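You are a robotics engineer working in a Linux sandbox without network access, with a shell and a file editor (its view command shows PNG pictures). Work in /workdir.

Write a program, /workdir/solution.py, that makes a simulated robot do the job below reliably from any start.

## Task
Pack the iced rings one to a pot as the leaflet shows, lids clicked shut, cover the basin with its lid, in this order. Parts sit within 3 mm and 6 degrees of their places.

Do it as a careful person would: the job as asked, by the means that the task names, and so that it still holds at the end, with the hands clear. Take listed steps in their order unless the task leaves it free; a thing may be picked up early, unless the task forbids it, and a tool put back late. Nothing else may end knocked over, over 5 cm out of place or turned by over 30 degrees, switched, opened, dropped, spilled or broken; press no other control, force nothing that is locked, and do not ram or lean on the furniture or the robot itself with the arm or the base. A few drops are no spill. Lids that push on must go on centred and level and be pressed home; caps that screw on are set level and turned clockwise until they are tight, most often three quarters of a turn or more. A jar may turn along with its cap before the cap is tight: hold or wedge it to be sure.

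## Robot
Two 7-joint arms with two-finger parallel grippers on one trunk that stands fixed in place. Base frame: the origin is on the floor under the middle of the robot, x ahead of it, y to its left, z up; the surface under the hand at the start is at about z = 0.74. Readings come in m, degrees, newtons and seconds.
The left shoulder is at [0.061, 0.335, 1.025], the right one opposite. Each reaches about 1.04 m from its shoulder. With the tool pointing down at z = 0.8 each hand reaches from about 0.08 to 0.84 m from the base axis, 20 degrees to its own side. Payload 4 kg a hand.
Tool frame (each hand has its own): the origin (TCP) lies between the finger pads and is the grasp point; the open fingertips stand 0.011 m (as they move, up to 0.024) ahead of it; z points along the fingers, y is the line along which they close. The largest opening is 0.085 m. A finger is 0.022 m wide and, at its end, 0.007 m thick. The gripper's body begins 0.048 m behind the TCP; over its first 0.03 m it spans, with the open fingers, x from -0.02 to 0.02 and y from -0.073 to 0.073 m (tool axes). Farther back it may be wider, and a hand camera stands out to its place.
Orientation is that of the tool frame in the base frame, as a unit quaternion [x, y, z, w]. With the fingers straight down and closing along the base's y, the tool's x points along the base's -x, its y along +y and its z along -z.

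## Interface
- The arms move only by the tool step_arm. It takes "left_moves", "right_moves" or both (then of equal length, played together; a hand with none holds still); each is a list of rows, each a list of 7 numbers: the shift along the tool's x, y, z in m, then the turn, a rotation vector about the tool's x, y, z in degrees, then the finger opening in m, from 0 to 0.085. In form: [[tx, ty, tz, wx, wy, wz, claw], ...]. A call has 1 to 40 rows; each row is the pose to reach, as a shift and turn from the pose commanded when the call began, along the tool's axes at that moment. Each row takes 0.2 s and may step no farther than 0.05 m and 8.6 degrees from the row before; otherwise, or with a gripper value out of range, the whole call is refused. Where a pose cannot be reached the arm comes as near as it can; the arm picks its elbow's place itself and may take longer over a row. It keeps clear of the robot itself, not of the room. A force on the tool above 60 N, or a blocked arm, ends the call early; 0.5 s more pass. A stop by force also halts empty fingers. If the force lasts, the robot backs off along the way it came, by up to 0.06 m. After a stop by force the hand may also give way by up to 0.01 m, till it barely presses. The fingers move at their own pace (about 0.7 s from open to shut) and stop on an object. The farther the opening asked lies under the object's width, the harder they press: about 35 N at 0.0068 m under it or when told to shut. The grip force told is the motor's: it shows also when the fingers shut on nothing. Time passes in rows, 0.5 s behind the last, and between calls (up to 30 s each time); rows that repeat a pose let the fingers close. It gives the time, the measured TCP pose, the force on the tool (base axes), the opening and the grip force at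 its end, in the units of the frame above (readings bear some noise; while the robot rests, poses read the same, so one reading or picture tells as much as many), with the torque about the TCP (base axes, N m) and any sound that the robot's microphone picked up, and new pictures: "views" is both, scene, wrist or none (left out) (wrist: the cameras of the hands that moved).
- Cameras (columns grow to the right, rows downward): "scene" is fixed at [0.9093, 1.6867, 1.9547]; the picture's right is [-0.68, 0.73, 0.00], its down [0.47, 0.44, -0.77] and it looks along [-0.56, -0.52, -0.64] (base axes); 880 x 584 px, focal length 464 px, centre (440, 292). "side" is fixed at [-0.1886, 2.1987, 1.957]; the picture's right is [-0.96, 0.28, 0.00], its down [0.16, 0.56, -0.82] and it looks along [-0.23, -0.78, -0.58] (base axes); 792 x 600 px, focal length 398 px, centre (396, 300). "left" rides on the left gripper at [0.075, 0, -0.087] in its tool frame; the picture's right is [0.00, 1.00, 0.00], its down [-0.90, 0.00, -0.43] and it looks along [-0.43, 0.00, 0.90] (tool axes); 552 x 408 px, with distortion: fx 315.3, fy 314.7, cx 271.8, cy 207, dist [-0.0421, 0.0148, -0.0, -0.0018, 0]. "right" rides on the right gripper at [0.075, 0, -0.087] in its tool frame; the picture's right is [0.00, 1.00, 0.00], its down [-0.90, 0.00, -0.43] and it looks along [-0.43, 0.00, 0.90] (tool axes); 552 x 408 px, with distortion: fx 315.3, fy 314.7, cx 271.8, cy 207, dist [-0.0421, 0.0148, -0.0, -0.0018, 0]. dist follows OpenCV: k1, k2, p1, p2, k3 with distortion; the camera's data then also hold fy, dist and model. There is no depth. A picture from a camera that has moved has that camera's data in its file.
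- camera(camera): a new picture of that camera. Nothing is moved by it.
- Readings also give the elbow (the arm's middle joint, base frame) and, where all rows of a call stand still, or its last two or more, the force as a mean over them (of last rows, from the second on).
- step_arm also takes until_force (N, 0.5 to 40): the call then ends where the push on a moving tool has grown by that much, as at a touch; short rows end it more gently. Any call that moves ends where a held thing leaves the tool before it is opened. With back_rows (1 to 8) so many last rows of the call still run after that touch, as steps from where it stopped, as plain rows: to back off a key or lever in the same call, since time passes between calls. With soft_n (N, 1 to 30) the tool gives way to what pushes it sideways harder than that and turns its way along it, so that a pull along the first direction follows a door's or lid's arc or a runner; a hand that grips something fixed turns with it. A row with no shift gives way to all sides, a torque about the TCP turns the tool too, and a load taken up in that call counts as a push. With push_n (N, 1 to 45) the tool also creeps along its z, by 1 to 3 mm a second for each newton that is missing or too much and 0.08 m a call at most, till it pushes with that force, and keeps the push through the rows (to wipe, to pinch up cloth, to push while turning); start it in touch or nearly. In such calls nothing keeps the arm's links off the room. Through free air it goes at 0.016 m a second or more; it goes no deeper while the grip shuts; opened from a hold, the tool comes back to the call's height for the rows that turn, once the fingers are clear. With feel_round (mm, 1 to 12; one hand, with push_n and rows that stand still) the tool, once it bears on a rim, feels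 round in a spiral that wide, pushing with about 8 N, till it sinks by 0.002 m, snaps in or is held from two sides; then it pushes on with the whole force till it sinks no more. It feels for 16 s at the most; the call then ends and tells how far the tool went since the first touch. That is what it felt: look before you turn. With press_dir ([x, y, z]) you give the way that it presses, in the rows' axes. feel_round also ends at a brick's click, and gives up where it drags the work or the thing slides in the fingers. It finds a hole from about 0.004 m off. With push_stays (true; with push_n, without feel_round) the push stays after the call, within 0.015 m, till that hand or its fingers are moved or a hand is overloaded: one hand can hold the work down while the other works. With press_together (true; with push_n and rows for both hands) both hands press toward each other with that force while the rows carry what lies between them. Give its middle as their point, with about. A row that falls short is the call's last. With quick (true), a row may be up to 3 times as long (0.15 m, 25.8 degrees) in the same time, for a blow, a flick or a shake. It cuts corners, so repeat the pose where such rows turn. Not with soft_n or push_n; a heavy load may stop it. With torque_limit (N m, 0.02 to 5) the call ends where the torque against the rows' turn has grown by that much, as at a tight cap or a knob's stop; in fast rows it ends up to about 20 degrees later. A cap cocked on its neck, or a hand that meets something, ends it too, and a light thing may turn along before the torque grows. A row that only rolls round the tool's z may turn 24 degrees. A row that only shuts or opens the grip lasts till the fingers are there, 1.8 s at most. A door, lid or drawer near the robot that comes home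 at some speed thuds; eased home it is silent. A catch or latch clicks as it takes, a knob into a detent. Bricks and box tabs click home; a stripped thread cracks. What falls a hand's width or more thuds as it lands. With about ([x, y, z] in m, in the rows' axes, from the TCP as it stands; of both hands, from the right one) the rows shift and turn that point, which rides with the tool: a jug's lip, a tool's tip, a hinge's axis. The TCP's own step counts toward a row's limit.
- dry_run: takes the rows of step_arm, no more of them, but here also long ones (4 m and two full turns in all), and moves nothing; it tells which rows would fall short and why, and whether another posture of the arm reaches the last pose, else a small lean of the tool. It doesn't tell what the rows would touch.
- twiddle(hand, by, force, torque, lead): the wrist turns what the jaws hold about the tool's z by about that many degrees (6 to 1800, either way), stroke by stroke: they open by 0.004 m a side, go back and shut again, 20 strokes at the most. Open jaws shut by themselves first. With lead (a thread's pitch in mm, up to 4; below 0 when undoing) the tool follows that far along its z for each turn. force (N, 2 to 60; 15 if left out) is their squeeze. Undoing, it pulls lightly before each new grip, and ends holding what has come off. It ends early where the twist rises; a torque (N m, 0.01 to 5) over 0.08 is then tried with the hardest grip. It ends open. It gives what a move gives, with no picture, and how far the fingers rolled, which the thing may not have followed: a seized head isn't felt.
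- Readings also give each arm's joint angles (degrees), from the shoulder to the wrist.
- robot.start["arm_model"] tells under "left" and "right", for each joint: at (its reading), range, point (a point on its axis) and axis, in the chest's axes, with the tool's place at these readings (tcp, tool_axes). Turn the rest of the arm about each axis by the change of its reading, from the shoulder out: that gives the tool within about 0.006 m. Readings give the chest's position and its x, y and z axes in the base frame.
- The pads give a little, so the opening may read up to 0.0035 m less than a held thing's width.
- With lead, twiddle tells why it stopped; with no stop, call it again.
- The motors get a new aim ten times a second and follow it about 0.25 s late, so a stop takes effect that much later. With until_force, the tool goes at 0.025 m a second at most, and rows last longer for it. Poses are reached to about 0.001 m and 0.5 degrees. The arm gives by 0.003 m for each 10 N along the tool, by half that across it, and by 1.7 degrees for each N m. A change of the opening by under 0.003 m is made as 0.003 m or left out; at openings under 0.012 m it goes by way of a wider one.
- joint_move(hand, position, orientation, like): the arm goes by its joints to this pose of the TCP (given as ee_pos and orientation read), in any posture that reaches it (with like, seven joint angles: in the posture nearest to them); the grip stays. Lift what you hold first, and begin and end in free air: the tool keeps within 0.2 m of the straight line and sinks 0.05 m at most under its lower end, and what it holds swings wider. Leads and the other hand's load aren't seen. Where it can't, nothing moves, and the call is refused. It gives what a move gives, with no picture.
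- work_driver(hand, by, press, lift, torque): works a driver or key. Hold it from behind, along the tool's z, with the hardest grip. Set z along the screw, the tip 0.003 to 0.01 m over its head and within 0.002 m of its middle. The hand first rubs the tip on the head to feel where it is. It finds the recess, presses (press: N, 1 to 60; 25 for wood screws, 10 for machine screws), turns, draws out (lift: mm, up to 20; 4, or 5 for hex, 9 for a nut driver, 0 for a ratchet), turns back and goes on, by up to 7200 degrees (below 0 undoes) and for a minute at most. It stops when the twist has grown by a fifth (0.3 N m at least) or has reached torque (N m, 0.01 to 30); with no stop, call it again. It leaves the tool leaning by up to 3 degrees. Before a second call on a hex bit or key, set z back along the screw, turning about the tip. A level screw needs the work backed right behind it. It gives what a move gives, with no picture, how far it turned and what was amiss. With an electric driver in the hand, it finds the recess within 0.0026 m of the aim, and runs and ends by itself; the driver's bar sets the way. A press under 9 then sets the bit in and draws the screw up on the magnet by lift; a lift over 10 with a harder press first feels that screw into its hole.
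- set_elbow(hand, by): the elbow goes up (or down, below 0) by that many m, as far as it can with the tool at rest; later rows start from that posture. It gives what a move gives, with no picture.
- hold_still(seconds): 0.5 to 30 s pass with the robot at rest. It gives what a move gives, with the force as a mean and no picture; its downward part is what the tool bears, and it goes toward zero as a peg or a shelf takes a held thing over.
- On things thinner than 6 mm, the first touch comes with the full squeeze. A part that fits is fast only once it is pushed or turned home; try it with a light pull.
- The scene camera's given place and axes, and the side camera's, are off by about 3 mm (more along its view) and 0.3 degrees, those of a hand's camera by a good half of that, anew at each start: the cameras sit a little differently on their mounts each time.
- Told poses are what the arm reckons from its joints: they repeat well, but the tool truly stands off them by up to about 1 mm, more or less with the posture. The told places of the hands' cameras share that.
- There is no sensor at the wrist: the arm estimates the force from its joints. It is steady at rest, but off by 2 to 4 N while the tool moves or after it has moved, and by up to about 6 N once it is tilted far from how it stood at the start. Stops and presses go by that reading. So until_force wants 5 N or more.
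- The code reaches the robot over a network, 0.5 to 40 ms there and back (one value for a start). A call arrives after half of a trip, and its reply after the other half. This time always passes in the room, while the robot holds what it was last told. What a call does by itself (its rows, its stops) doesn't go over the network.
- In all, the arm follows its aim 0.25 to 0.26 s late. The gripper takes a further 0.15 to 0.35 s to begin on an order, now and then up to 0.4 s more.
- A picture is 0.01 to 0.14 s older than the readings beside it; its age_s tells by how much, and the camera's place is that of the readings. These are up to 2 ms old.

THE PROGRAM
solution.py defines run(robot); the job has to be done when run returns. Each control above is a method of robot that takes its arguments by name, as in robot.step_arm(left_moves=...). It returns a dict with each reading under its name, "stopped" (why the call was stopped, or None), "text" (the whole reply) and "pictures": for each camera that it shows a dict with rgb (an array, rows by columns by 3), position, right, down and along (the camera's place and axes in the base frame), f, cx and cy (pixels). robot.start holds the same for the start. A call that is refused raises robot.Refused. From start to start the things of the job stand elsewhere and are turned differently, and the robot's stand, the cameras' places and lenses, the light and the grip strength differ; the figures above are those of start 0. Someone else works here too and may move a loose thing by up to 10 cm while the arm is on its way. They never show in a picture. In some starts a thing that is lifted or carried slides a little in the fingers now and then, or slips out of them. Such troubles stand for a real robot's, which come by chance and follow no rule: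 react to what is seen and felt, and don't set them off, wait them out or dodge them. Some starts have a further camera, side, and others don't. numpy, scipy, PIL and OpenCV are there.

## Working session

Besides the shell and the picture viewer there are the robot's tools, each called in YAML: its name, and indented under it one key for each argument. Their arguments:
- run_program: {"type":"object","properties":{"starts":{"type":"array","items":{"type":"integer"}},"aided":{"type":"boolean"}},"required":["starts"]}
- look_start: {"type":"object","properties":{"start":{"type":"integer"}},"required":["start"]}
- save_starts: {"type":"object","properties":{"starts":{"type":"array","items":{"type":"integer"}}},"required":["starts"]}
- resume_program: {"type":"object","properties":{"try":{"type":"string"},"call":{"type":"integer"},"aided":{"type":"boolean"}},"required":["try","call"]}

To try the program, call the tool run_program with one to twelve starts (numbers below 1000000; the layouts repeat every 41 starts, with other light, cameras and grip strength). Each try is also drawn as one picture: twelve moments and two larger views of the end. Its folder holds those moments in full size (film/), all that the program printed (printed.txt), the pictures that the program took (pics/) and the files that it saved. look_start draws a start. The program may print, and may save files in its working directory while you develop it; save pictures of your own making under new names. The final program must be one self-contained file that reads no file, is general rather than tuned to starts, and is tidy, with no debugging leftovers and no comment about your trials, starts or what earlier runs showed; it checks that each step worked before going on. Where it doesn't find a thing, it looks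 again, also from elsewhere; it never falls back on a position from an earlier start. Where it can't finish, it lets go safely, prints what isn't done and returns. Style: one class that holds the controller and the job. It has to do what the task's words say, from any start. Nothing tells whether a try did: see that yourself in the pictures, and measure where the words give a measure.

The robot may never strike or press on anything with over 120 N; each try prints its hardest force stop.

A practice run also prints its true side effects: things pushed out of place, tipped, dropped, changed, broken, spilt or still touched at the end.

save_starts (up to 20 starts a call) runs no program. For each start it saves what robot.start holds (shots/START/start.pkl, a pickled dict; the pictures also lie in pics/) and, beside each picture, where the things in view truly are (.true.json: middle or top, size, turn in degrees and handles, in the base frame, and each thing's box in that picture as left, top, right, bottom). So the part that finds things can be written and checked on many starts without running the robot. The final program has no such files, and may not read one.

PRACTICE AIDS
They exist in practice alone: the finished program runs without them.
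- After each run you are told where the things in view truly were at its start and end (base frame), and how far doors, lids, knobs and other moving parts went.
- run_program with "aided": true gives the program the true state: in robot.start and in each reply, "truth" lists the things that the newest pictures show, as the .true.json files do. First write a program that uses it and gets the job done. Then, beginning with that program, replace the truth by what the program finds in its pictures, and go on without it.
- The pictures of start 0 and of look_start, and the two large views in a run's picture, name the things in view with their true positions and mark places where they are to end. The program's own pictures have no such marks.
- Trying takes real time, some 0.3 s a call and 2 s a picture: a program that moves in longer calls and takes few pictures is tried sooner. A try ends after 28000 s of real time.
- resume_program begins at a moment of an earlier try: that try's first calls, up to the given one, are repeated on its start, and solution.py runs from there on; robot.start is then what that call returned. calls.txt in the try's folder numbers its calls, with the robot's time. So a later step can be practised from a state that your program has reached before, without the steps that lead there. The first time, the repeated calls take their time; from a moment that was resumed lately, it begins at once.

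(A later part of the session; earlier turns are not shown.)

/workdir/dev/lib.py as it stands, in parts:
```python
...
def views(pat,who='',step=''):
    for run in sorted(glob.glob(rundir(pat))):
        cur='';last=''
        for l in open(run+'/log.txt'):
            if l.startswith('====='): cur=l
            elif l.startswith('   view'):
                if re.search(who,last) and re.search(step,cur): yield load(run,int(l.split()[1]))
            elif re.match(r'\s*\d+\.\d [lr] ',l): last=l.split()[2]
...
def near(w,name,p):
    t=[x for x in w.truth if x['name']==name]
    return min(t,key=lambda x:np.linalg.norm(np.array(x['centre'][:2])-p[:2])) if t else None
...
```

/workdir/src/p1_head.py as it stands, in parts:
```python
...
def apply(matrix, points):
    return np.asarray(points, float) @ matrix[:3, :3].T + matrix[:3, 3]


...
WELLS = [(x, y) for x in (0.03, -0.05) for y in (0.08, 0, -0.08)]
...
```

```bash
cd /workdir; cat dev/wrap.py dev/lib.py dev/t_fin.py; cat runs/045_start227/printed.txt | head -150
```

```text
# ---- development wrapper
import pickle, sys, time, traceback
_Plain = Packer
def _truth(s):
    t = s.get("truth") or []
    return t["things"] if isinstance(t, dict) else t
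class Packer(_Plain):
    def __init__(s, robot):
        s.logf = open("log.txt", "w"); s.nv = 0; s.cur = ""; s.t0 = time.time()
        super().__init__(robot)
        s.skip = None
        if "RESUME" in globals():
            import base64
            d = pickle.loads(base64.b64decode(RESUME)); s.skip = d["step"]; s.mount = d["mount"]; s.busy = d["busy"]
            s.rightmost = d["rightmost"]; s.opening = d["opening"]
            K = {k.name: k for k in (BOARD, TRAY, BASIN, COVER, SIGN, POT, LID, RING)}
            s.taken = [SimpleNamespace(kind=K[k], place=p) for k, p in d.get("taken", [])]
            for t in d["things"]:
                t = dict(t); t = s.add(K[t.pop("kind")], **t)
                for a, k in (("board", BOARD), ("tray", TRAY), ("basin", BASIN), ("cover", COVER)):
                    if t.kind is k: setattr(s, a, t)
    def snapshot(s, name):
        pickle.dump(dict(step=name, time=s.state["time_s"], mount=s.mount, busy=s.busy, rightmost=s.rightmost, opening=s.opening, taken=[(t.kind.name, t.place) for t in s.taken],
                         things=[{**vars(t), "kind": t.kind.name} for t in s.things]), open("s_" + name.replace(" ", "_") + ".pkl", "wb"))
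    def log(s, *a): print(*a, file=s.logf, flush=True)
    def who(s):
        f = sys._getframe(2); n = []
        while f and f.f_code.co_name not in ("persist", "work"):
            if f.f_code.co_name not in ("move", "play", "make_view", "fit", "wrapped"): n.append(f.f_code.co_name)
            f = f.f_back
        return ">".join(n[::-1])
    def persist(s, name, step):
        if s.skip not in (None, name): return True
        s.skip = None
        if name == globals().get("STOP"): s.skip = "nothing"; return True
        s.snapshot(name)
        s.cur = name; s.log("=====", name, round(time.time() - s.t0))
        def wrapped():
            try: step()
            except Exception as e:
                s.log("!!!!", repr(e))
                if not isinstance(e, RuntimeError): s.log(traceback.format_exc())
                raise
        return super().persist(name, wrapped)
    def play(s, hand, poses, **o):
        s.calls = getattr(s, "calls", 0) + 1
        try: super().play(hand, poses, **o)
        finally:
            d = s.state; T = s.tool(hand); sh, tu = change(poses[-1], T)
            extra = [l for l in d["text"].split("\n") if not l.startswith(("left_", "right_", "chest", "time_s", "pictures")) and "joints allow" not in l]
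            s.log(f"{d['time_s']:6.1f} {hand[0]} {s.who()} n{len(poses)} p", T[:3, 3].round(4), f"y{yaw_of(T):.0f} pi{np.degrees(np.arcsin(T[2,0])):.0f} e", (sh * 1e3).round(1), f"{np.degrees(norm(tu)):.1f} F", d[hand + "_contact_force"], "w", d[hand + "_width"], d[hand + "_finger_force"], "q", np.round(d[hand + "_joint angles"]).astype(int), "ey", round(d[hand + "_elbow"][1], 2), str(extra)[:200] if extra else "")
    def unfold(s, hand, posture):
        q = np.round(s.state[hand + "_joint angles"]).astype(int); t = s.state["time_s"]; super().unfold(hand, posture); d = s.state
        s.log(f"   unfold {hand}", q, np.round(d[hand + "_joint angles"]).astype(int), f"{d['time_s']-t:.1f}", d["stopped"])
    def make_view(s, hand, picture):
        v = super().make_view(hand, picture); s.nv += 1; v.n = s.nv; v.truth = _truth(s.state)
        keep = {k: x for k, x in s.state.items() if k != "pictures"}
        pic = dict(picture); pic["rgb"] = cv2.imencode(".png", picture["rgb"], [cv2.IMWRITE_PNG_COMPRESSION, 1])[1]
        pickle.dump(dict(state=keep, hand=hand, picture=pic, mount=s.mount, step=s.cur, who=s.who(),
                         load=s.load and (s.load.thing.kind.name, s.load.held),
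                         things=[(t.kind.name, t.place, t.well, t.icing) for t in s.things]), open(f"v{s.nv:03d}.pkl", "wb"))
        s.log(f"   view {s.nv}")
        return v
    def fit(s, view, model, place, free="xyw", reach=8):
        r = super().fit(view, model, place, free, reach)
        names = {id(v): k for k, v in globals().items()}; names.update({id(v.model): k for k, v in globals().items() if hasattr(v, "model")})
        nm = names.get(id(model), "BOARD"); who = s.who().split(">")[-1]
        tn = {"EMP": "biscuit pot", "POT": "biscuit pot", "RIN": "iced ring", "LID": "pot lid", "SIG": "flavour sign", "BOA": "filling board", "COV": "wide blue lid", "KNO": "wide blue lid", "BAS": "shallow blue basin"}.get(nm[:3])
        c = [t for t in getattr(view, "truth", []) if t["name"] == tn]; err = ""
        if c:
            t = min(c, key=lambda t: norm(np.array(t["centre"][:2]) - r.place[:2, 3]))
            if norm(r.place[:2, 3] - t['centre'][:2]) < .02: err = f"err {((r.place[:2, 3] - t['centre'][:2]) * 1e3).round(1)} top {t['foot_top_z'][1]} tilt {t['tilt']}"
        if who not in ("notice", "<listcomp>", "see_sign", "retrieve_cover") or (who == "notice" and (r.good or r.support > .4)):
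            s.log(f"     fit {nm} {who} {'ok' if r.good else 'NO'} sup {r.support:.2f} sh {r.shown:.2f}", r.place[:3, 3].round(4), f"y{yaw_of(r.place):.1f} d", ((r.place - place)[:3, 3] * 1e3).round(1), err)
        return r
    def scan(s, views, kind, near):
        t0 = time.time(); R = super().scan(views, kind, near); T, sc = R.place, R.trust; c = apply(T, [0, 0, -.03 if kind is SIGN_ON_EDGE else {"pot": -.0125, "lid": -.008}.get(kind.name, 0)]); err = ""
        tr = [t for v in views for t in v.truth if t["name"] == {"pot": "biscuit pot", "ring": "iced ring", "lid": "pot lid", "sign": "flavour sign", "knob": "wide blue lid"}[kind.name]]
        if tr:
            t = min(tr, key=lambda t: norm(c - t["centre"])); err = f"err {((c - t['centre']) * 1e3).round()} true tilt {t['tilt']}"
        s.log(f"   SCAN {views[0].n} {kind.name}{'-edge' * (kind is SIGN_ON_EDGE)} {sc:.2f}", c.round(3), f"tilt {np.degrees(np.arccos(T[2,2])):.0f} off {norm(c[:2]-near[:2])*1e3:.0f}", err, f"t {time.time()-t0:.0f}")
        return R
    def see_sign(s, view):
        a = view.tool @ s.load.held; super().see_sign(view); s.log("     see_sign", *[x.round(4) for x in change(a, view.tool @ s.load.held)])
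    def plan(s, things, goal, usual):
        t = time.time(); p = super().plan(things, goal, usual); T = p.place @ p.grip
        s.log(f"   plan {p.hand} {p.thing.kind.name}", p.place[:2, 3].round(3), f"yaw {yaw_of(T):.0f} pitch {np.degrees(np.arcsin(T[2,0])):.0f} clear {s.clearance([T], p.thing.kind.gap, p.thing)[0]*1e3:.1f} tilt {np.degrees(np.arccos(min(1, p.place[2,2]))):.0f} spin {yaw_of(p.place):.0f} z {p.place[2,3]:.3f} t {time.time()-t:.1f}")
        return p
np.set_printoptions(suppress=True, linewidth=200)
import sys,glob,pickle,time,re,os
import numpy as np, cv2
np.set_printoptions(suppress=True,precision=4,linewidth=170)
exec(''.join(open('/workdir/src/'+f).read() for f in sorted(os.listdir('/workdir/src')) if f.endswith('.py')))
KINDS={k.name:k for k in (BOARD,TRAY,BASIN,COVER,SIGN,POT,LID,RING)}
def rundir(r):
    return r if r.startswith('/') else '/workdir/runs/'+r.replace('runs/','')
def load(run,n=None):
    f=run if n is None else f'{rundir(run)}/v{n:03d}.pkl'
    d=pickle.load(open(f,'rb')); pic=d['picture']; pic['rgb']=cv2.imdecode(pic['rgb'],1)
    P=Packer(SimpleNamespace(start=d['state'])); P.mount=d['mount']
    for nm,pl,we,ic in d['things']:
        t=P.add(KINDS[nm],pl,well=we,icing=ic)
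        for a,k in(('board',BOARD),('tray',TRAY),('basin',BASIN),('cover',COVER)):
            if t.kind is k: setattr(P,a,t)
    if d['load']: P.load=SimpleNamespace(thing=SimpleNamespace(kind=KINDS[d['load'][0]]),held=d['load'][1],hand=d['hand'])
    w=P.make_view(d['hand'],pic); w.rgb=pic['rgb']; t=d['state'].get('truth') or []; w.truth=t['things'] if isinstance(t,dict) else t
    w.name=f.split('start')[1].replace('.pkl','')+' '+d['step']; w.who=d['who']; w.step=d['step']; w.d=d
    return P,w
def views(pat,who='',step=''):
    for run in sorted(glob.glob(rundir(pat))):
        cur='';last=''
        for l in open(run+'/log.txt'):
            if l.startswith('====='): cur=l
            elif l.startswith('   view'):
                if re.search(who,last) and re.search(step,cur): yield load(run,int(l.split()[1]))
            elif re.match(r'\s*\d+\.\d [lr] ',l): last=l.split()[2]
def draw(P,w,items,mask=True):
    im=w.rgb.copy()
    if mask:
        c=cv2.findContours(w.free,cv2.RETR_LIST,cv2.CHAIN_APPROX_NONE)[0]; cv2.drawContours(im,c,-1,(255,0,255),1)
    for m,T in items:
        e=P.edges(w,m,T,3); Q=P.project(w,apply(T,e.points))
        for p,s,f,o in zip(Q,e.shown,e.found,e.offset):
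            if s: cv2.circle(im,(int(round(p[0])),int(round(p[1]))),1,(0,255,0) if f and abs(o)<m.slack else (255,0,0),-1)
    cv2.putText(im,w.name,(5,20),0,0.6,(255,0,0),2)
    return im
def crop(P,w,im,pt,size=(184,136),k=3):
    p=P.project(w,np.array([pt]))[0]; im=cv2.resize(cv2.getRectSubPix(im,size,tuple(map(float,p))),None,fx=k,fy=k,interpolation=cv2.INTER_CUBIC)
    cv2.putText(im,w.name,(5,20),0,0.6,(255,0,0),2); return im
def sheet(ims,out='/workdir/v/a.png',cols=4):
    ims=list(ims); cols=min(cols,len(ims))
    while len(ims)%cols: ims.append(ims[0]*0)
    cv2.imwrite(out,np.vstack([np.hstack(ims[i:i+cols]) for i in range(0,len(ims),cols)])[:,:,::-1])
def near(w,name,p):
    t=[x for x in w.truth if x['name']==name]
    return min(t,key=lambda x:np.linalg.norm(np.array(x['centre'][:2])-p[:2])) if t else None
def old(run,n):
    d=pickle.load(open(f'{run}/{n}.pkl','rb')); P=Packer(SimpleNamespace(start=d))
    M=pickle.load(open('/workdir/dev/mounts.pkl','rb'))
    if run in M: P.mount=M[run]
    h=[k for k in d['pictures'] if k in('left','right')][0]
    w=P.make_view(h,d['pictures'][h]); w.rgb=d['pictures'][h]['rgb']; t=d.get('truth',[]); w.truth=t['things'] if isinstance(t,dict) else t; w.name=run[-2:]+n
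    return P,w
OLD=sorted(glob.glob('/workdir/runs/010_*'))
def offsets(P,w,m,T,reach=3):
    e=P.edges(w,m,T,reach); depth=(apply(inv(w.camera),T[:3,3]))[2]; k=depth/w.focal[0]*1e3; out=[]
    for p in m.parts:
        s=p&e.shown; f=s&e.found&(np.abs(e.offset)<2)
        out+=[f.sum()/max(1,s.sum()),np.median(e.offset[f])*k if f.any() else np.nan,np.std(e.offset[f])*k if f.any() else np.nan]
    return out
import sys; sys.path.insert(0,'/workdir/dev')
from lib import *
R=[]
for r in sorted(sum((glob.glob('/workdir/runs/'+a) for a in sys.argv[1:]),[])):
    rings={};pots={};board=None;est={}
    for P,w in views(r,who='(inspect|drag)',step='shut pot'):
        n=int(w.step.split()[-1]); well=WELLS[n-1]; P.still_there(w,P.board); T=P.seated(w,RING,well)
        if T is not None: est[n]=((T-P.packed(POT,well).place)[:2,3],(T-P.board.place@pose((*well,0)))[:2,3])
    k=0
    for P,w in views(r,step='sign|cover'):
        k+=1
        if k>14: break
        for t in w.truth:
            if t['name']=='filling board': board=t
            for n,well in enumerate(WELLS,1):
                if norm(apply(P.board.place,(*well,0))[:2]-t['centre'][:2])<.01:
                    if t['name']=='iced ring': rings[n]=np.array(t['centre'][:2])
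                    if t['name']=='biscuit pot': pots[n]=np.array(t['centre'][:2])
        yaw=yaw_of(P.board.place)
    for n in rings:
        if n in pots and board and n in est:
            nom=apply(pose(board['centre'],yaw),(*WELLS[n-1],0))[:2]
            R.append([*(rings[n]-pots[n]),*(pots[n]-nom),*(rings[n]-nom),*(est[n][0]-(rings[n]-pots[n])),*(est[n][1]-(rings[n]-nom))])
            if norm(R[-1][4:6])>.0022: print(r[-8:],n,(np.array(R[-1])*1e3).round(1))
R=np.array(R)*1e3; print(len(R))
for k,nm in enumerate(('ring-pot','pot-well','ring-well','err rp','err rw')):
    d=norm(R[:,2*k:2*k+2],axis=1); print(nm,R[:,2*k:2*k+2].mean(0).round(2),R[:,2*k:2*k+2].std(0).round(2),np.percentile(d,[50,75,90,97,100]).round(2))
The job is done.
```

```bash
cd /workdir; awk '/===== shut pot 6/,/===== set the sign/' runs/045_start227/log.txt | cut -c1-230; awk '/===== shut pot 1/,/===== shut pot 2/' runs/045_start227/log.txt | cut -c1-230
```

```text
===== shut pot 6 935
 956.8 r park>travel n16 p [0.5807 0.     1.0505] y25 pi10 e [0.7 0.  0.5] 0.4 F [-1.0, 0.2, 0.0] w 0.0701 0.0 q [ 61  48  74  57 -50  92  19] ey -0.06 
   unfold left [-10   6   1  93  -2  71  12] [-10   6   1  93  -2  71  12] 0.7 None
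   unfold right [ 61  48  74  57 -50  92  19] [ 81  29  99  93 -32  82  19] 2.3 None
 964.5 r set_lid>bring>carry>inspect>look>travel n21 p [0.6654 0.0549 0.8453] y33 pi40 e [ 0.5 -2.  -2.7] 0.3 F [-1.8, 0.8, 2.1] w 0.0851 0.0 q [ 61  56  51  92 -96  34  74] ey -0.03 
   view 119
     fit BOARD still_there ok sup 1.00 sh 0.75 [0.7153 0.1354 0.757 ] y0.1 d [-0.1 -0.5  0. ] err [0.3 0.4] top 0.757 tilt 0
     fit POT see_pot ok sup 0.72 sh 1.00 [0.6649 0.056  0.772 ] y0.1 d [ 0.  -0.3  0. ] err [-0.1  0. ] top 0.772 tilt 0
     fit RING_IN_POT seated ok sup 1.00 sh 1.00 [0.6645 0.0558 0.7585] y0.1 d [-0.4 -0.2  0. ] err [0.5 0.8] top 0.766 tilt 0
 968.0 r set_lid>bring>carry>park>travel n14 p [0.5801 0.0008 1.0505] y25 pi10 e [0.1 0.8 0.5] 0.2 F [0.3, 0.4, 0.6] w 0.0851 0.0 q [ 60  48  71  57 -48  91  18] ey -0.06 
   plan right lid [ 0.741 -0.277] yaw 50 pitch 24 clear 4.2 tilt 0 spin 50 z 0.760 t 0.1
   unfold left [-10   6   1  93  -2  71  12] [-10   6   2  93  -2  71  12] 0.8 None
   unfold right [ 60  47  71  57 -48  90  18] [ 81  29  99  93 -32  82  19] 2.3 None
 975.4 r set_lid>bring>carry>fetch>travel n19 p [ 0.7384 -0.2793  0.8463] y50 pi24 e [-1.  -1.1 -1.7] 0.2 F [-1.1, -0.4, 0.5] w 0.0701 0.1 q [ 17  57  46  70 -67  67  90] ey -0.23 
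   view 120
     fit LID notice ok sup 0.96 sh 1.00 [ 0.7416 -0.2763  0.76  ] y-0.0 d [1.1 0.5 0. ] 
     fit LID notice NO sup 0.42 sh 0.69 [ 0.713  -0.3498  0.756 ] y-0.0 d [-0.5 -1.   0. ] 
 979.8 r set_lid>bring>carry>fetch>take>lower n18 p [ 0.7408 -0.2776  0.7937] y50 pi24 e [ 0.3  0.  -0.1] 0.2 F [-0.6, 1.2, 0.6] w 0.0701 0.1 q [ 16  62  44  71 -70  62  94] ey -0.23 
   view 121
     fit LID take ok sup 1.00 sh 1.00 [ 0.742  -0.2764  0.76  ] y-0.0 d [ 0.4 -0.1  0. ] 
 982.6 r set_lid>bring>carry>fetch>take>seize>lower n11 p [ 0.7411 -0.277   0.7705] y50 pi24 e [0.2 0.7 0.7] 0.2 F [-0.3, -0.1, 0.4] w 0.0701 0.2 q [ 16  63  43  72 -71  60  95] ey -0.23 
 984.6 r set_lid>bring>carry>fetch>take>seize n3 p [ 0.7411 -0.277   0.7708] y50 pi24 e [0.1 0.4 0.7] 0.4 F [-0.4, 0.0, 0.2] w 0.0584 19.6 q [ 16  63  42  72 -72  60  96] ey -0.24 
 989.1 r set_lid>bring>carry>line_up>travel n20 p [0.6042 0.0203 0.845 ] y30 pi24 e [ 0.8 -0.2  0.2] 0.1 F [0.8, -0.6, 0.1] w 0.0584 19.7 q [ 64  53  55  90 -66  44  45] ey -0.03 
   view 122
     fit BOARD still_there ok sup 1.00 sh 0.30 [0.715  0.1359 0.757 ] y0.1 d [-0.3  0.6  0. ] err [-0.   0.9] top 0.757 tilt 0
     fit POT see_pot ok sup 0.50 sh 1.00 [0.6649 0.0566 0.772 ] y0.1 d [0.3 0.  0. ] err [-0.1  0.6] top 0.772 tilt 0
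 991.2 r set_lid>bring>carry>line_up>travel n7 p [0.6644 0.0562 0.8443] y30 pi24 e [ 0.4  0.1 -0.5] 0.1 F [-0.9, 0.3, 0.5] w 0.0584 19.8 q [ 59  60  56  73 -64  51  36] ey -0.02 
 994.7 r set_lid>bring>carry>line_up>lower n15 p [0.664  0.0562 0.8062] y30 pi24 e [-0.   0.1  0.4] 0.1 F [-0.6, 0.0, 0.9] w 0.0584 19.5 q [ 58  63  54  75 -68  47  38] ey -0.01 
   view 123
     fit LID_ON_POT line_up ok sup 0.64 sh 0.78 [0.6629 0.0553 0.7954] y30.1 d [-2.  -1.4  0. ] 
     fit BOARD still_there ok sup 1.00 sh 0.26 [0.7152 0.1357 0.757 ] y0.1 d [ 0.2 -0.2  0. ] err [0.2 0.7] top 0.757 tilt 0
 998.0 r set_lid>bring>carry>lower n13 p [0.6669 0.0571 0.7946] y30 pi24 e [ 0.9 -0.5  2.3] 0.2 F [-1.5, -0.1, 4.8] w 0.0584 19.6 q [ 58  64  53  74 -68  46  39] ey -0.01 
 999.5 r set_lid>bring>release n3 p [0.6666 0.0571 0.7926] y30 pi24 e [-0.3  0.  -2. ] 0.0 F [-0.6, -0.9, 0.7] w 0.0704 0.0 q [ 58  64  53  74 -68  46  39] ey -0.01 
1001.4 r set_lid>bring>release>rise n7 p [0.6662 0.0572 0.8368] y30 pi24 e [-0.4  0.1 -0.8] 0.0 F [-0.4, -0.4, 0.6] w 0.0704 0.0 q [ 58  60  55  73 -64  50  36] ey -0.02 
   view 124
     fit POT see_pot ok sup 0.69 sh 1.00 [0.6658 0.0564 0.772 ] y0.1 d [0.6 0.1 0. ] err [-0.2  0.4] top 0.772 tilt 0
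     fit LID_ON_POT seated ok sup 0.95 sh 1.00 [0.6659 0.0566 0.783 ] y0.1 d [0.1 0.2 0. ] 
1003.1 r set_lid>press n6 p [0.6662 0.0567 0.8289] y30 pi24 e [-0. -0.  0.] 0.1 F [0.2, 0.4, 1.2] w 0.0 32.3 q [ 58  61  56  74 -66  50  37] ey -0.02 
1005.2 r set_lid>press>lower n8 p [0.6659 0.0572 0.8104] y30 pi24 e [-0.3  0.5 -0.5] 0.1 F [-1.1, 0.1, 0.6] w 0.0 32.0 q [ 58  63  54  74 -67  48  38] ey -0.02 
1008.6 r set_lid>press n14 p [0.6661 0.057  0.8086] y30 pi25 e [-0.   0.1 -2.1] 1.0 F [-0.2, 0.4, 15.7] w 0.0 31.7 q [ 58  62  53  76 -68  46  40] ey -0.02 
1010.5 r set_lid>press n7 p [0.6736 0.0616 0.8424] y30 pi25 e [ -2.7  -2.  -14.7] 0.9 F [-0.8, -0.7, 0.6] w 0.0 32.7 q [ 58  61  55  71 -63  51  34] ey -0.02 ['heard: snap']
1012.2 r set_lid>press n6 p [0.6664 0.0574 0.8369] y30 pi24 e [-0.   0.3 -0.4] 0.2 F [-0.9, 0.0, 0.7] w 0.0707 0.1 q [ 58  60  55  73 -64  50  36] ey -0.02 
   view 125
     fit POT see_pot ok sup 0.69 sh 1.00 [0.666  0.0559 0.772 ] y0.1 d [ 0.2 -0.5  0. ] err [-0.   0.9] top 0.772 tilt 0
     fit LID_ON_POT seated ok sup 1.00 sh 1.00 [0.666  0.0558 0.783 ] y0.1 d [-0. -0.  0.] 
===== set the sign up 986
===== shut pot 1 633
 616.5 l park>travel n25 p [0.4608 0.4012 1.0897] y0 pi10 e [ 0.8  1.2 -0.3] 0.1 F [1.6, -1.1, -1.4] w 0.0467 0.1 q [ 4  6 18 94 -4 71 14] ey 0.33 
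   unfold left [ 4  6 18 94 -4 71 14] [-10   6   1  93  -2  71  12] 1.8 None
   unfold right [ 19   7   2  92   3  72 -18] [ 81  29  99  93 -32  82  19] 5.1 None
 629.3 r set_lid>bring>carry>inspect>look>travel n27 p [0.7437 0.2148 0.8473] y39 pi40 e [-1.1  0.4 -0.7] 0.1 F [-0.9, 1.2, 0.2] w 0.0851 0.0 q [ 56  73  58  48 -77  44  33] ey -0.0 
   view 80
     fit BOARD still_there ok sup 0.95 sh 0.19 [0.7156 0.1361 0.757 ] y0.1 d [0.5 1.1 0. ] err [0.6 1.1] top 0.757 tilt 0
     fit POT see_pot ok sup 0.66 sh 1.00 [0.7454 0.2152 0.772 ] y0.1 d [ 0.1 -0.3  0. ] err [0.4 1.2] top 0.772 tilt 0
     fit RING_IN_POT seated ok sup 1.00 sh 1.00 [0.7443 0.2159 0.7585] y0.1 d [-1.1  0.7  0. ] err [0.3 0.9] top 0.766 tilt 0
 631.7 r set_lid>bring>carry>centre_ring>drag n9 p [0.7395 0.2118 0.8042] y39 pi40 e [ 0.4  0.1 -0.3] 0.3 F [-1.3, 0.7, 0.7] w 0.0 29.8 q [ 56  75  55  50 -79  40  37] ey 0.0 
 635.4 r set_lid>bring>carry>centre_ring>drag>lower n16 p [0.7388 0.2123 0.7912] y39 pi40 e [-0.3  0.6  1.7] 0.3 F [-0.9, 1.4, 4.0] w 0.0 31.8 q [ 56  76  54  51 -79  38  38] ey 0.0 
 637.1 r set_lid>bring>carry>centre_ring>drag n6 p [0.7394 0.2124 0.7912] y39 pi40 e [-1.1  0.7  1. ] 0.2 F [-1.9, 1.5, 4.1] w 0.0 31.6 q [ 56  76  54  50 -79  38  38] ey 0.01 
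 638.6 r set_lid>bring>carry>centre_ring>drag>rise n5 p [0.74   0.2118 0.8042] y39 pi40 e [-0.1 -0.2 -1.4] 0.2 F [-1.1, 2.5, 0.7] w 0.0 29.8 q [ 56  75  55  50 -78  40  37] ey 0.0 
 641.0 r set_lid>bring>carry>centre_ring>drag n9 p [0.7445 0.2138 0.847 ] y39 pi40 e [ 0.1 -0.7 -0.7] 0.2 F [-0.6, 1.3, 1.4] w 0.0472 0.0 q [ 56  73  58  47 -76  44  33] ey -0.0 
   view 81
     fit POT see_pot ok sup 0.62 sh 1.00 [0.746  0.2153 0.772 ] y0.1 d [0.6 0.1 0. ] err [-0.   1.3] top 0.772 tilt 0
     fit RING_IN_POT seated ok sup 1.00 sh 1.00 [0.7451 0.2155 0.7585] y0.1 d [-0.9  0.2  0. ] err [0.1 0.5] top 0.766 tilt 0
 645.3 r set_lid>bring>carry>park>travel n19 p [ 0.5803 -0.0012  1.0491] y25 pi10 e [ 0.3 -1.2 -0.9] 0.2 F [-2.3, 1.0, 0.1] w 0.0472 0.0 q [ 60  47  71  57 -48  90  18] ey -0.06 
   unfold left [-10   6   1  93  -2  71  12] [-10   6   1  93  -2  71  12] 0.7 None
   unfold right [ 60  47  71  57 -48  90  18] [ 80  29  99  93 -32  82  19] 2.3 None
 651.6 r set_lid>bring>carry>fetch>gather>overlook>travel n14 p [ 0.6035 -0.185   0.9083] y-0 pi26 e [ 0.9 -1.   0.7] 0.4 F [-1.3, 1.6, 1.3] w 0.0851 0.0 q [ 63  46  73 105 -63  45  34] ey -0.06 
   view 82
     fit LID notice ok sup 1.00 sh 1.00 [ 0.6427 -0.2797  0.76  ] y-0.0 d [ 0.3 -2.8  0. ] 
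     fit LID notice ok sup 1.00 sh 1.00 [ 0.6296 -0.1852  0.76  ] y-0.0 d [0.7 0.3 0. ] err [1.6 0.8] top 0.76 tilt 0
     fit LID notice ok sup 0.77 sh 1.00 [ 0.7061 -0.0972  0.76  ] y-0.0 d [2.2 2.8 0. ] 
     fit LID notice ok sup 0.69 sh 1.00 [ 0.708 -0.183  0.76 ] y-0.0 d [2.6 0.9 0. ] 
     fit LID notice ok sup 0.77 sh 1.00 [ 0.7413 -0.2761  0.76  ] y-0.0 d [ 4.4 -3.6  0. ] 
     fit LID notice ok sup 0.83 sh 1.00 [ 0.6273 -0.0996  0.76  ] y-0.0 d [-0.1  3.4  0. ] err [1.3 0.4] top 0.76 tilt 0
   plan right lid [ 0.708 -0.183] yaw 10 pitch 36 clear 13.5 tilt 0 spin 10 z 0.760 t 0.1
 654.3 r set_lid>bring>carry>fetch>travel n9 p [ 0.7055 -0.1849  0.848 ] y10 pi36 e [ 0.6 -1.3  0. ] 0.3 F [-1.5, 1.5, 0.4] w 0.0701 0.1 q [ 44  51  51 100 -91  31  70] ey -0.11 
   view 83
     fit LID notice ok sup 1.00 sh 0.33 [ 0.6292 -0.1853  0.76  ] y-0.0 d [-0.4 -0.1  0. ] err [1.2 0.7] top 0.76 tilt 0
     fit LID notice ok sup 0.90 sh 0.58 [ 0.706  -0.0981  0.76  ] y-0.0 d [-0.1 -0.9  0. ] 
     fit LID notice ok sup 1.00 sh 1.00 [ 0.7083 -0.1838  0.76  ] y-0.0 d [ 0.2 -0.8  0. ] 
     fit LID notice ok sup 1.00 sh 0.69 [ 0.7413 -0.2767  0.76  ] y-0.0 d [-0.  -0.7  0. ] 
     fit LID notice ok sup 0.90 sh 0.58 [ 0.706  -0.0981  0.76  ] y-0.0 d [1. 1. 0.] 
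 659.0 r set_lid>bring>carry>fetch>take>lower n19 p [ 0.7053 -0.1848  0.7946] y10 pi36 e [ 0.2 -0.4  0.8] 0.3 F [-1.5, 2.4, 2.1] w 0.0701 0.0 q [  43   56   48  101 -105   30   82] ey -0.1 
   view 84
     fit LID take ok sup 1.00 sh 1.00 [ 0.7083 -0.1843  0.76  ] y-0.0 d [ 0.  -0.5  0. ] 
 661.7 r set_lid>bring>carry>fetch>take>seize>lower n11 p [ 0.7053 -0.1854  0.7694] y10 pi36 e [ 0.1 -0.5 -0.4] 0.4 F [-0.3, 2.0, 1.9] w 0.0701 0.2 q [  42   60   48  101 -111   32   87] ey -0.09 
 663.4 r set_lid>bring>carry>fetch>take>seize n3 p [ 0.7053 -0.1854  0.7694] y10 pi36 e [ 0.1 -0.3 -0.3] 0.2 F [-0.3, 2.0, 1.8] w 0.0579 20.4 q [  42   60   48  101 -111   32   87] ey -0.09 
 668.1 r set_lid>bring>carry>line_up>travel n21 p [0.6913 0.1676 0.8439] y40 pi36 e [ 1.  -0.3  0.5] 0.3 F [-1.9, 0.8, 1.3] w 0.0579 20.0 q [ 58  64  49  66 -73  40  45] ey -0.01 
   view 85
     fit BOARD still_there ok sup 1.00 sh 0.62 [0.7152 0.136  0.757 ] y0.1 d [-0.4 -0.1  0. ] err [0.2 1. ] top 0.757 tilt 0
     fit POT see_pot NO sup 0.44 sh 0.95 [0.7459 0.2151 0.772 ] y0.1 d [ 0.3 -0.   0. ] err [-0.1  1.1] top 0.772 tilt 0
 670.1 r set_lid>bring>carry>line_up>travel n7 p [0.7434 0.2132 0.8441] y41 pi36 e [0.2 0.  0.7] 0.2 F [-1.0, 1.1, 1.9] w 0.0579 20.3 q [ 52  73  53  40 -66  48  27] ey -0.02 
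 673.7 r set_lid>bring>carry>line_up>lower n15 p [0.7433 0.2133 0.8045] y41 pi36 e [0.1 0.1 0.1] 0.1 F [-1.1, 0.1, 1.5] w 0.0579 20.0 q [ 52  75  51  42 -67  44  29] ey -0.01 
   view 86
     fit LID_ON_POT line_up ok sup 1.00 sh 0.77 [0.7454 0.2154 0.7951] y40.2 d [-0.3  0.1  0. ] 
     fit BOARD still_there ok sup 0.93 sh 0.28 [0.7152 0.1363 0.757 ] y0.1 d [0.  0.3 0. ] err [0.2 1.3] top 0.757 tilt 0
 676.7 r set_lid>bring>carry>lower n12 p [0.744  0.2134 0.7923] y41 pi36 e [0.5 0.4 1.4] 0.2 F [-0.9, 0.4, 4.1] w 0.0579 20.5 q [ 52  77  52  42 -70  44  30] ey -0.01 
 678.0 r set_lid>bring>release n4 p [0.7438 0.2135 0.7909] y41 pi36 e [-0.2  0.1 -1.4] 0.0 F [-0.9, 1.1, 0.9] w 0.0704 0.0 q [ 52  77  52  42 -70  44  30] ey -0.01 ['heard: snap']
 679.9 r set_lid>bring>release>rise n7 p [0.7436 0.2132 0.837 ] y41 pi36 e [-0.3 -0.2  0.3] 0.1 F [-0.5, 1.6, 0.7] w 0.0704 0.1 q [ 52  73  53  41 -67  47  28] ey -0.02 
   view 87
     fit POT see_pot ok sup 0.81 sh 1.00 [0.7457 0.2152 0.772 ] y0.1 d [ 0.  -0.2  0. ] err [-0.3  1.2] top 0.772 tilt 0
     fit LID_ON_POT seated ok sup 1.00 sh 1.00 [0.7462 0.2153 0.783 ] y0.1 d [0.6 0.1 0. ] 
 681.7 r set_lid>press n6 p [0.7427 0.2115 0.8278] y41 pi36 e [ 0.3 -0.7 -0.6] 0.1 F [-1.4, 0.7, 0.3] w 0.0 32.2 q [ 52  74  52  42 -67  46  29] ey -0.02 
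 684.0 r set_lid>press>lower n9 p [0.7423 0.2122 0.8098] y41 pi36 e [-0.1  0.  -0.6] 0.1 F [-2.1, 1.3, 1.0] w 0.0 31.9 q [ 52  75  51  42 -68  44  30] ey -0.01 
 687.4 r set_lid>press n14 p [0.7414 0.2123 0.808 ] y41 pi38 e [-0.9  0.1 -2.2] 1.4 F [-1.2, 0.9, 16.1] w 0.0 32.4 q [ 53  74  50  46 -69  41  33] ey -0.01 
 689.3 r set_lid>press n7 p [0.7485 0.2171 0.8363] y40 pi36 e [ -2.3  -2.8 -20.2] 1.6 F [-0.9, 2.5, 0.7] w 0.0 31.1 q [ 51  74  52  38 -64  48  25] ey -0.02 
 691.0 r set_lid>press n6 p [0.7441 0.2134 0.8379] y41 pi36 e [0.3 0.1 1.1] 0.2 F [-1.1, 0.1, 0.6] w 0.0707 0.1 q [ 52  73  51  40 -65  47  27] ey -0.02 
   view 88
     fit POT see_pot ok sup 0.84 sh 1.00 [0.7448 0.2159 0.772 ] y0.1 d [-0.9  0.7  0. ] err [-0.2  0.9] top 0.772 tilt 0
     fit LID_ON_POT seated ok sup 1.00 sh 1.00 [0.7454 0.216  0.783 ] y0.1 d [0.6 0.1 0. ] 
===== shut pot 2 700
```

```bash
cd /workdir; cat > dev/t_227.py <<'E'
import sys; sys.path.insert(0,'/workdir/dev')
from lib import *
for n in (1,6):
  for P,w in views('045_start227',step='shut pot %d'%n):
    p=apply(P.board.place,(*WELLS[n-1],0))
    out=[]
    for nm in ('iced ring','biscuit pot','pot lid'):
        t=near(w,nm,p)
        if t and norm(np.array(t['centre'][:2])-p[:2])<.012: out.append(f"{nm} {((np.array(t['centre'][:2])-p[:2])*1e3).round(1)} z{t['foot_top_z']} tilt {t['tilt']}")
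    print(w.name,w.who,out)
E
python3 dev/t_227.py
```

```text
227/v080 shut pot 1 set_lid>bring>carry>inspect>look>travel ['iced ring [-0.9 -0.1] z[0.751, 0.766] tilt 0', 'biscuit pot [ 0.1 -1.1] z[0.747, 0.772] tilt 0']
227/v081 shut pot 1 set_lid>bring>carry>centre_ring>drag ['iced ring [-0.4 -1.2] z[0.751, 0.766] tilt 0', 'biscuit pot [ 0.6 -2.2] z[0.747, 0.772] tilt 0']
227/v082 shut pot 1 set_lid>bring>carry>fetch>gather>overlook>travel ['iced ring [-0.4 -1.2] z[0.751, 0.766] tilt 0', 'biscuit pot [ 0.6 -2.2] z[0.747, 0.772] tilt 0']
227/v083 shut pot 1 set_lid>bring>carry>fetch>travel ['iced ring [-0.4 -1.2] z[0.751, 0.766] tilt 0', 'biscuit pot [ 0.6 -2.2] z[0.747, 0.772] tilt 0']
227/v084 shut pot 1 set_lid>bring>carry>fetch>take>lower ['iced ring [-0.4 -1.2] z[0.751, 0.766] tilt 0', 'biscuit pot [ 0.6 -2.2] z[0.747, 0.772] tilt 0']
227/v085 shut pot 1 set_lid>bring>carry>line_up>travel ['iced ring [-0.4 -1.2] z[0.751, 0.766] tilt 0', 'biscuit pot [ 0.6 -2.2] z[0.747, 0.772] tilt 0']
227/v086 shut pot 1 set_lid>bring>carry>line_up>lower ['iced ring [-0.1 -1.1] z[0.751, 0.766] tilt 0', 'biscuit pot [ 0.9 -2.1] z[0.747, 0.772] tilt 0']
227/v087 shut pot 1 set_lid>bring>release>rise ['iced ring [ 2.9 -1.4] z[0.751, 0.766] tilt 0', 'biscuit pot [ 0.9 -2.4] z[0.747, 0.772] tilt 0']
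227/v088 shut pot 1 set_lid>press ['iced ring [ 1.9 -1.4] z[0.751, 0.766] tilt 0', 'biscuit pot [-0.1 -1.4] z[0.747, 0.772] tilt 0']
227/v119 shut pot 6 set_lid>bring>carry>inspect>look>travel ['iced ring [-1.5 -0.8] z[0.751, 0.766] tilt 0', 'biscuit pot [-0.5  0.2] z[0.747, 0.772] tilt 0']
227/v120 shut pot 6 set_lid>bring>carry>fetch>travel ['iced ring [-1.4 -0.3] z[0.751, 0.766] tilt 0', 'biscuit pot [-0.4  0.7] z[0.747, 0.772] tilt 0']
227/v121 shut pot 6 set_lid>bring>carry>fetch>take>lower ['iced ring [-1.4 -0.3] z[0.751, 0.766] tilt 0', 'biscuit pot [-0.4  0.7] z[0.747, 0.772] tilt 0']
227/v122 shut pot 6 set_lid>bring>carry>line_up>travel ['iced ring [-1.4 -0.3] z[0.751, 0.766] tilt 0', 'biscuit pot [-0.4  0.7] z[0.747, 0.772] tilt 0']
227/v123 shut pot 6 set_lid>bring>carry>line_up>lower ['iced ring [-1.1 -0.9] z[0.751, 0.766] tilt 0', 'biscuit pot [-0.1  0.1] z[0.747, 0.772] tilt 0']
227/v124 shut pot 6 set_lid>bring>release>rise ['iced ring [2.6 0.4] z[0.751, 0.766] tilt 0', 'biscuit pot [0.6 0.4] z[0.747, 0.772] tilt 0']
227/v125 shut pot 6 set_lid>press ['iced ring [2.6 0.4] z[0.751, 0.766] tilt 0', 'biscuit pot [ 0.6 -0.6] z[0.747, 0.772] tilt 0']
```

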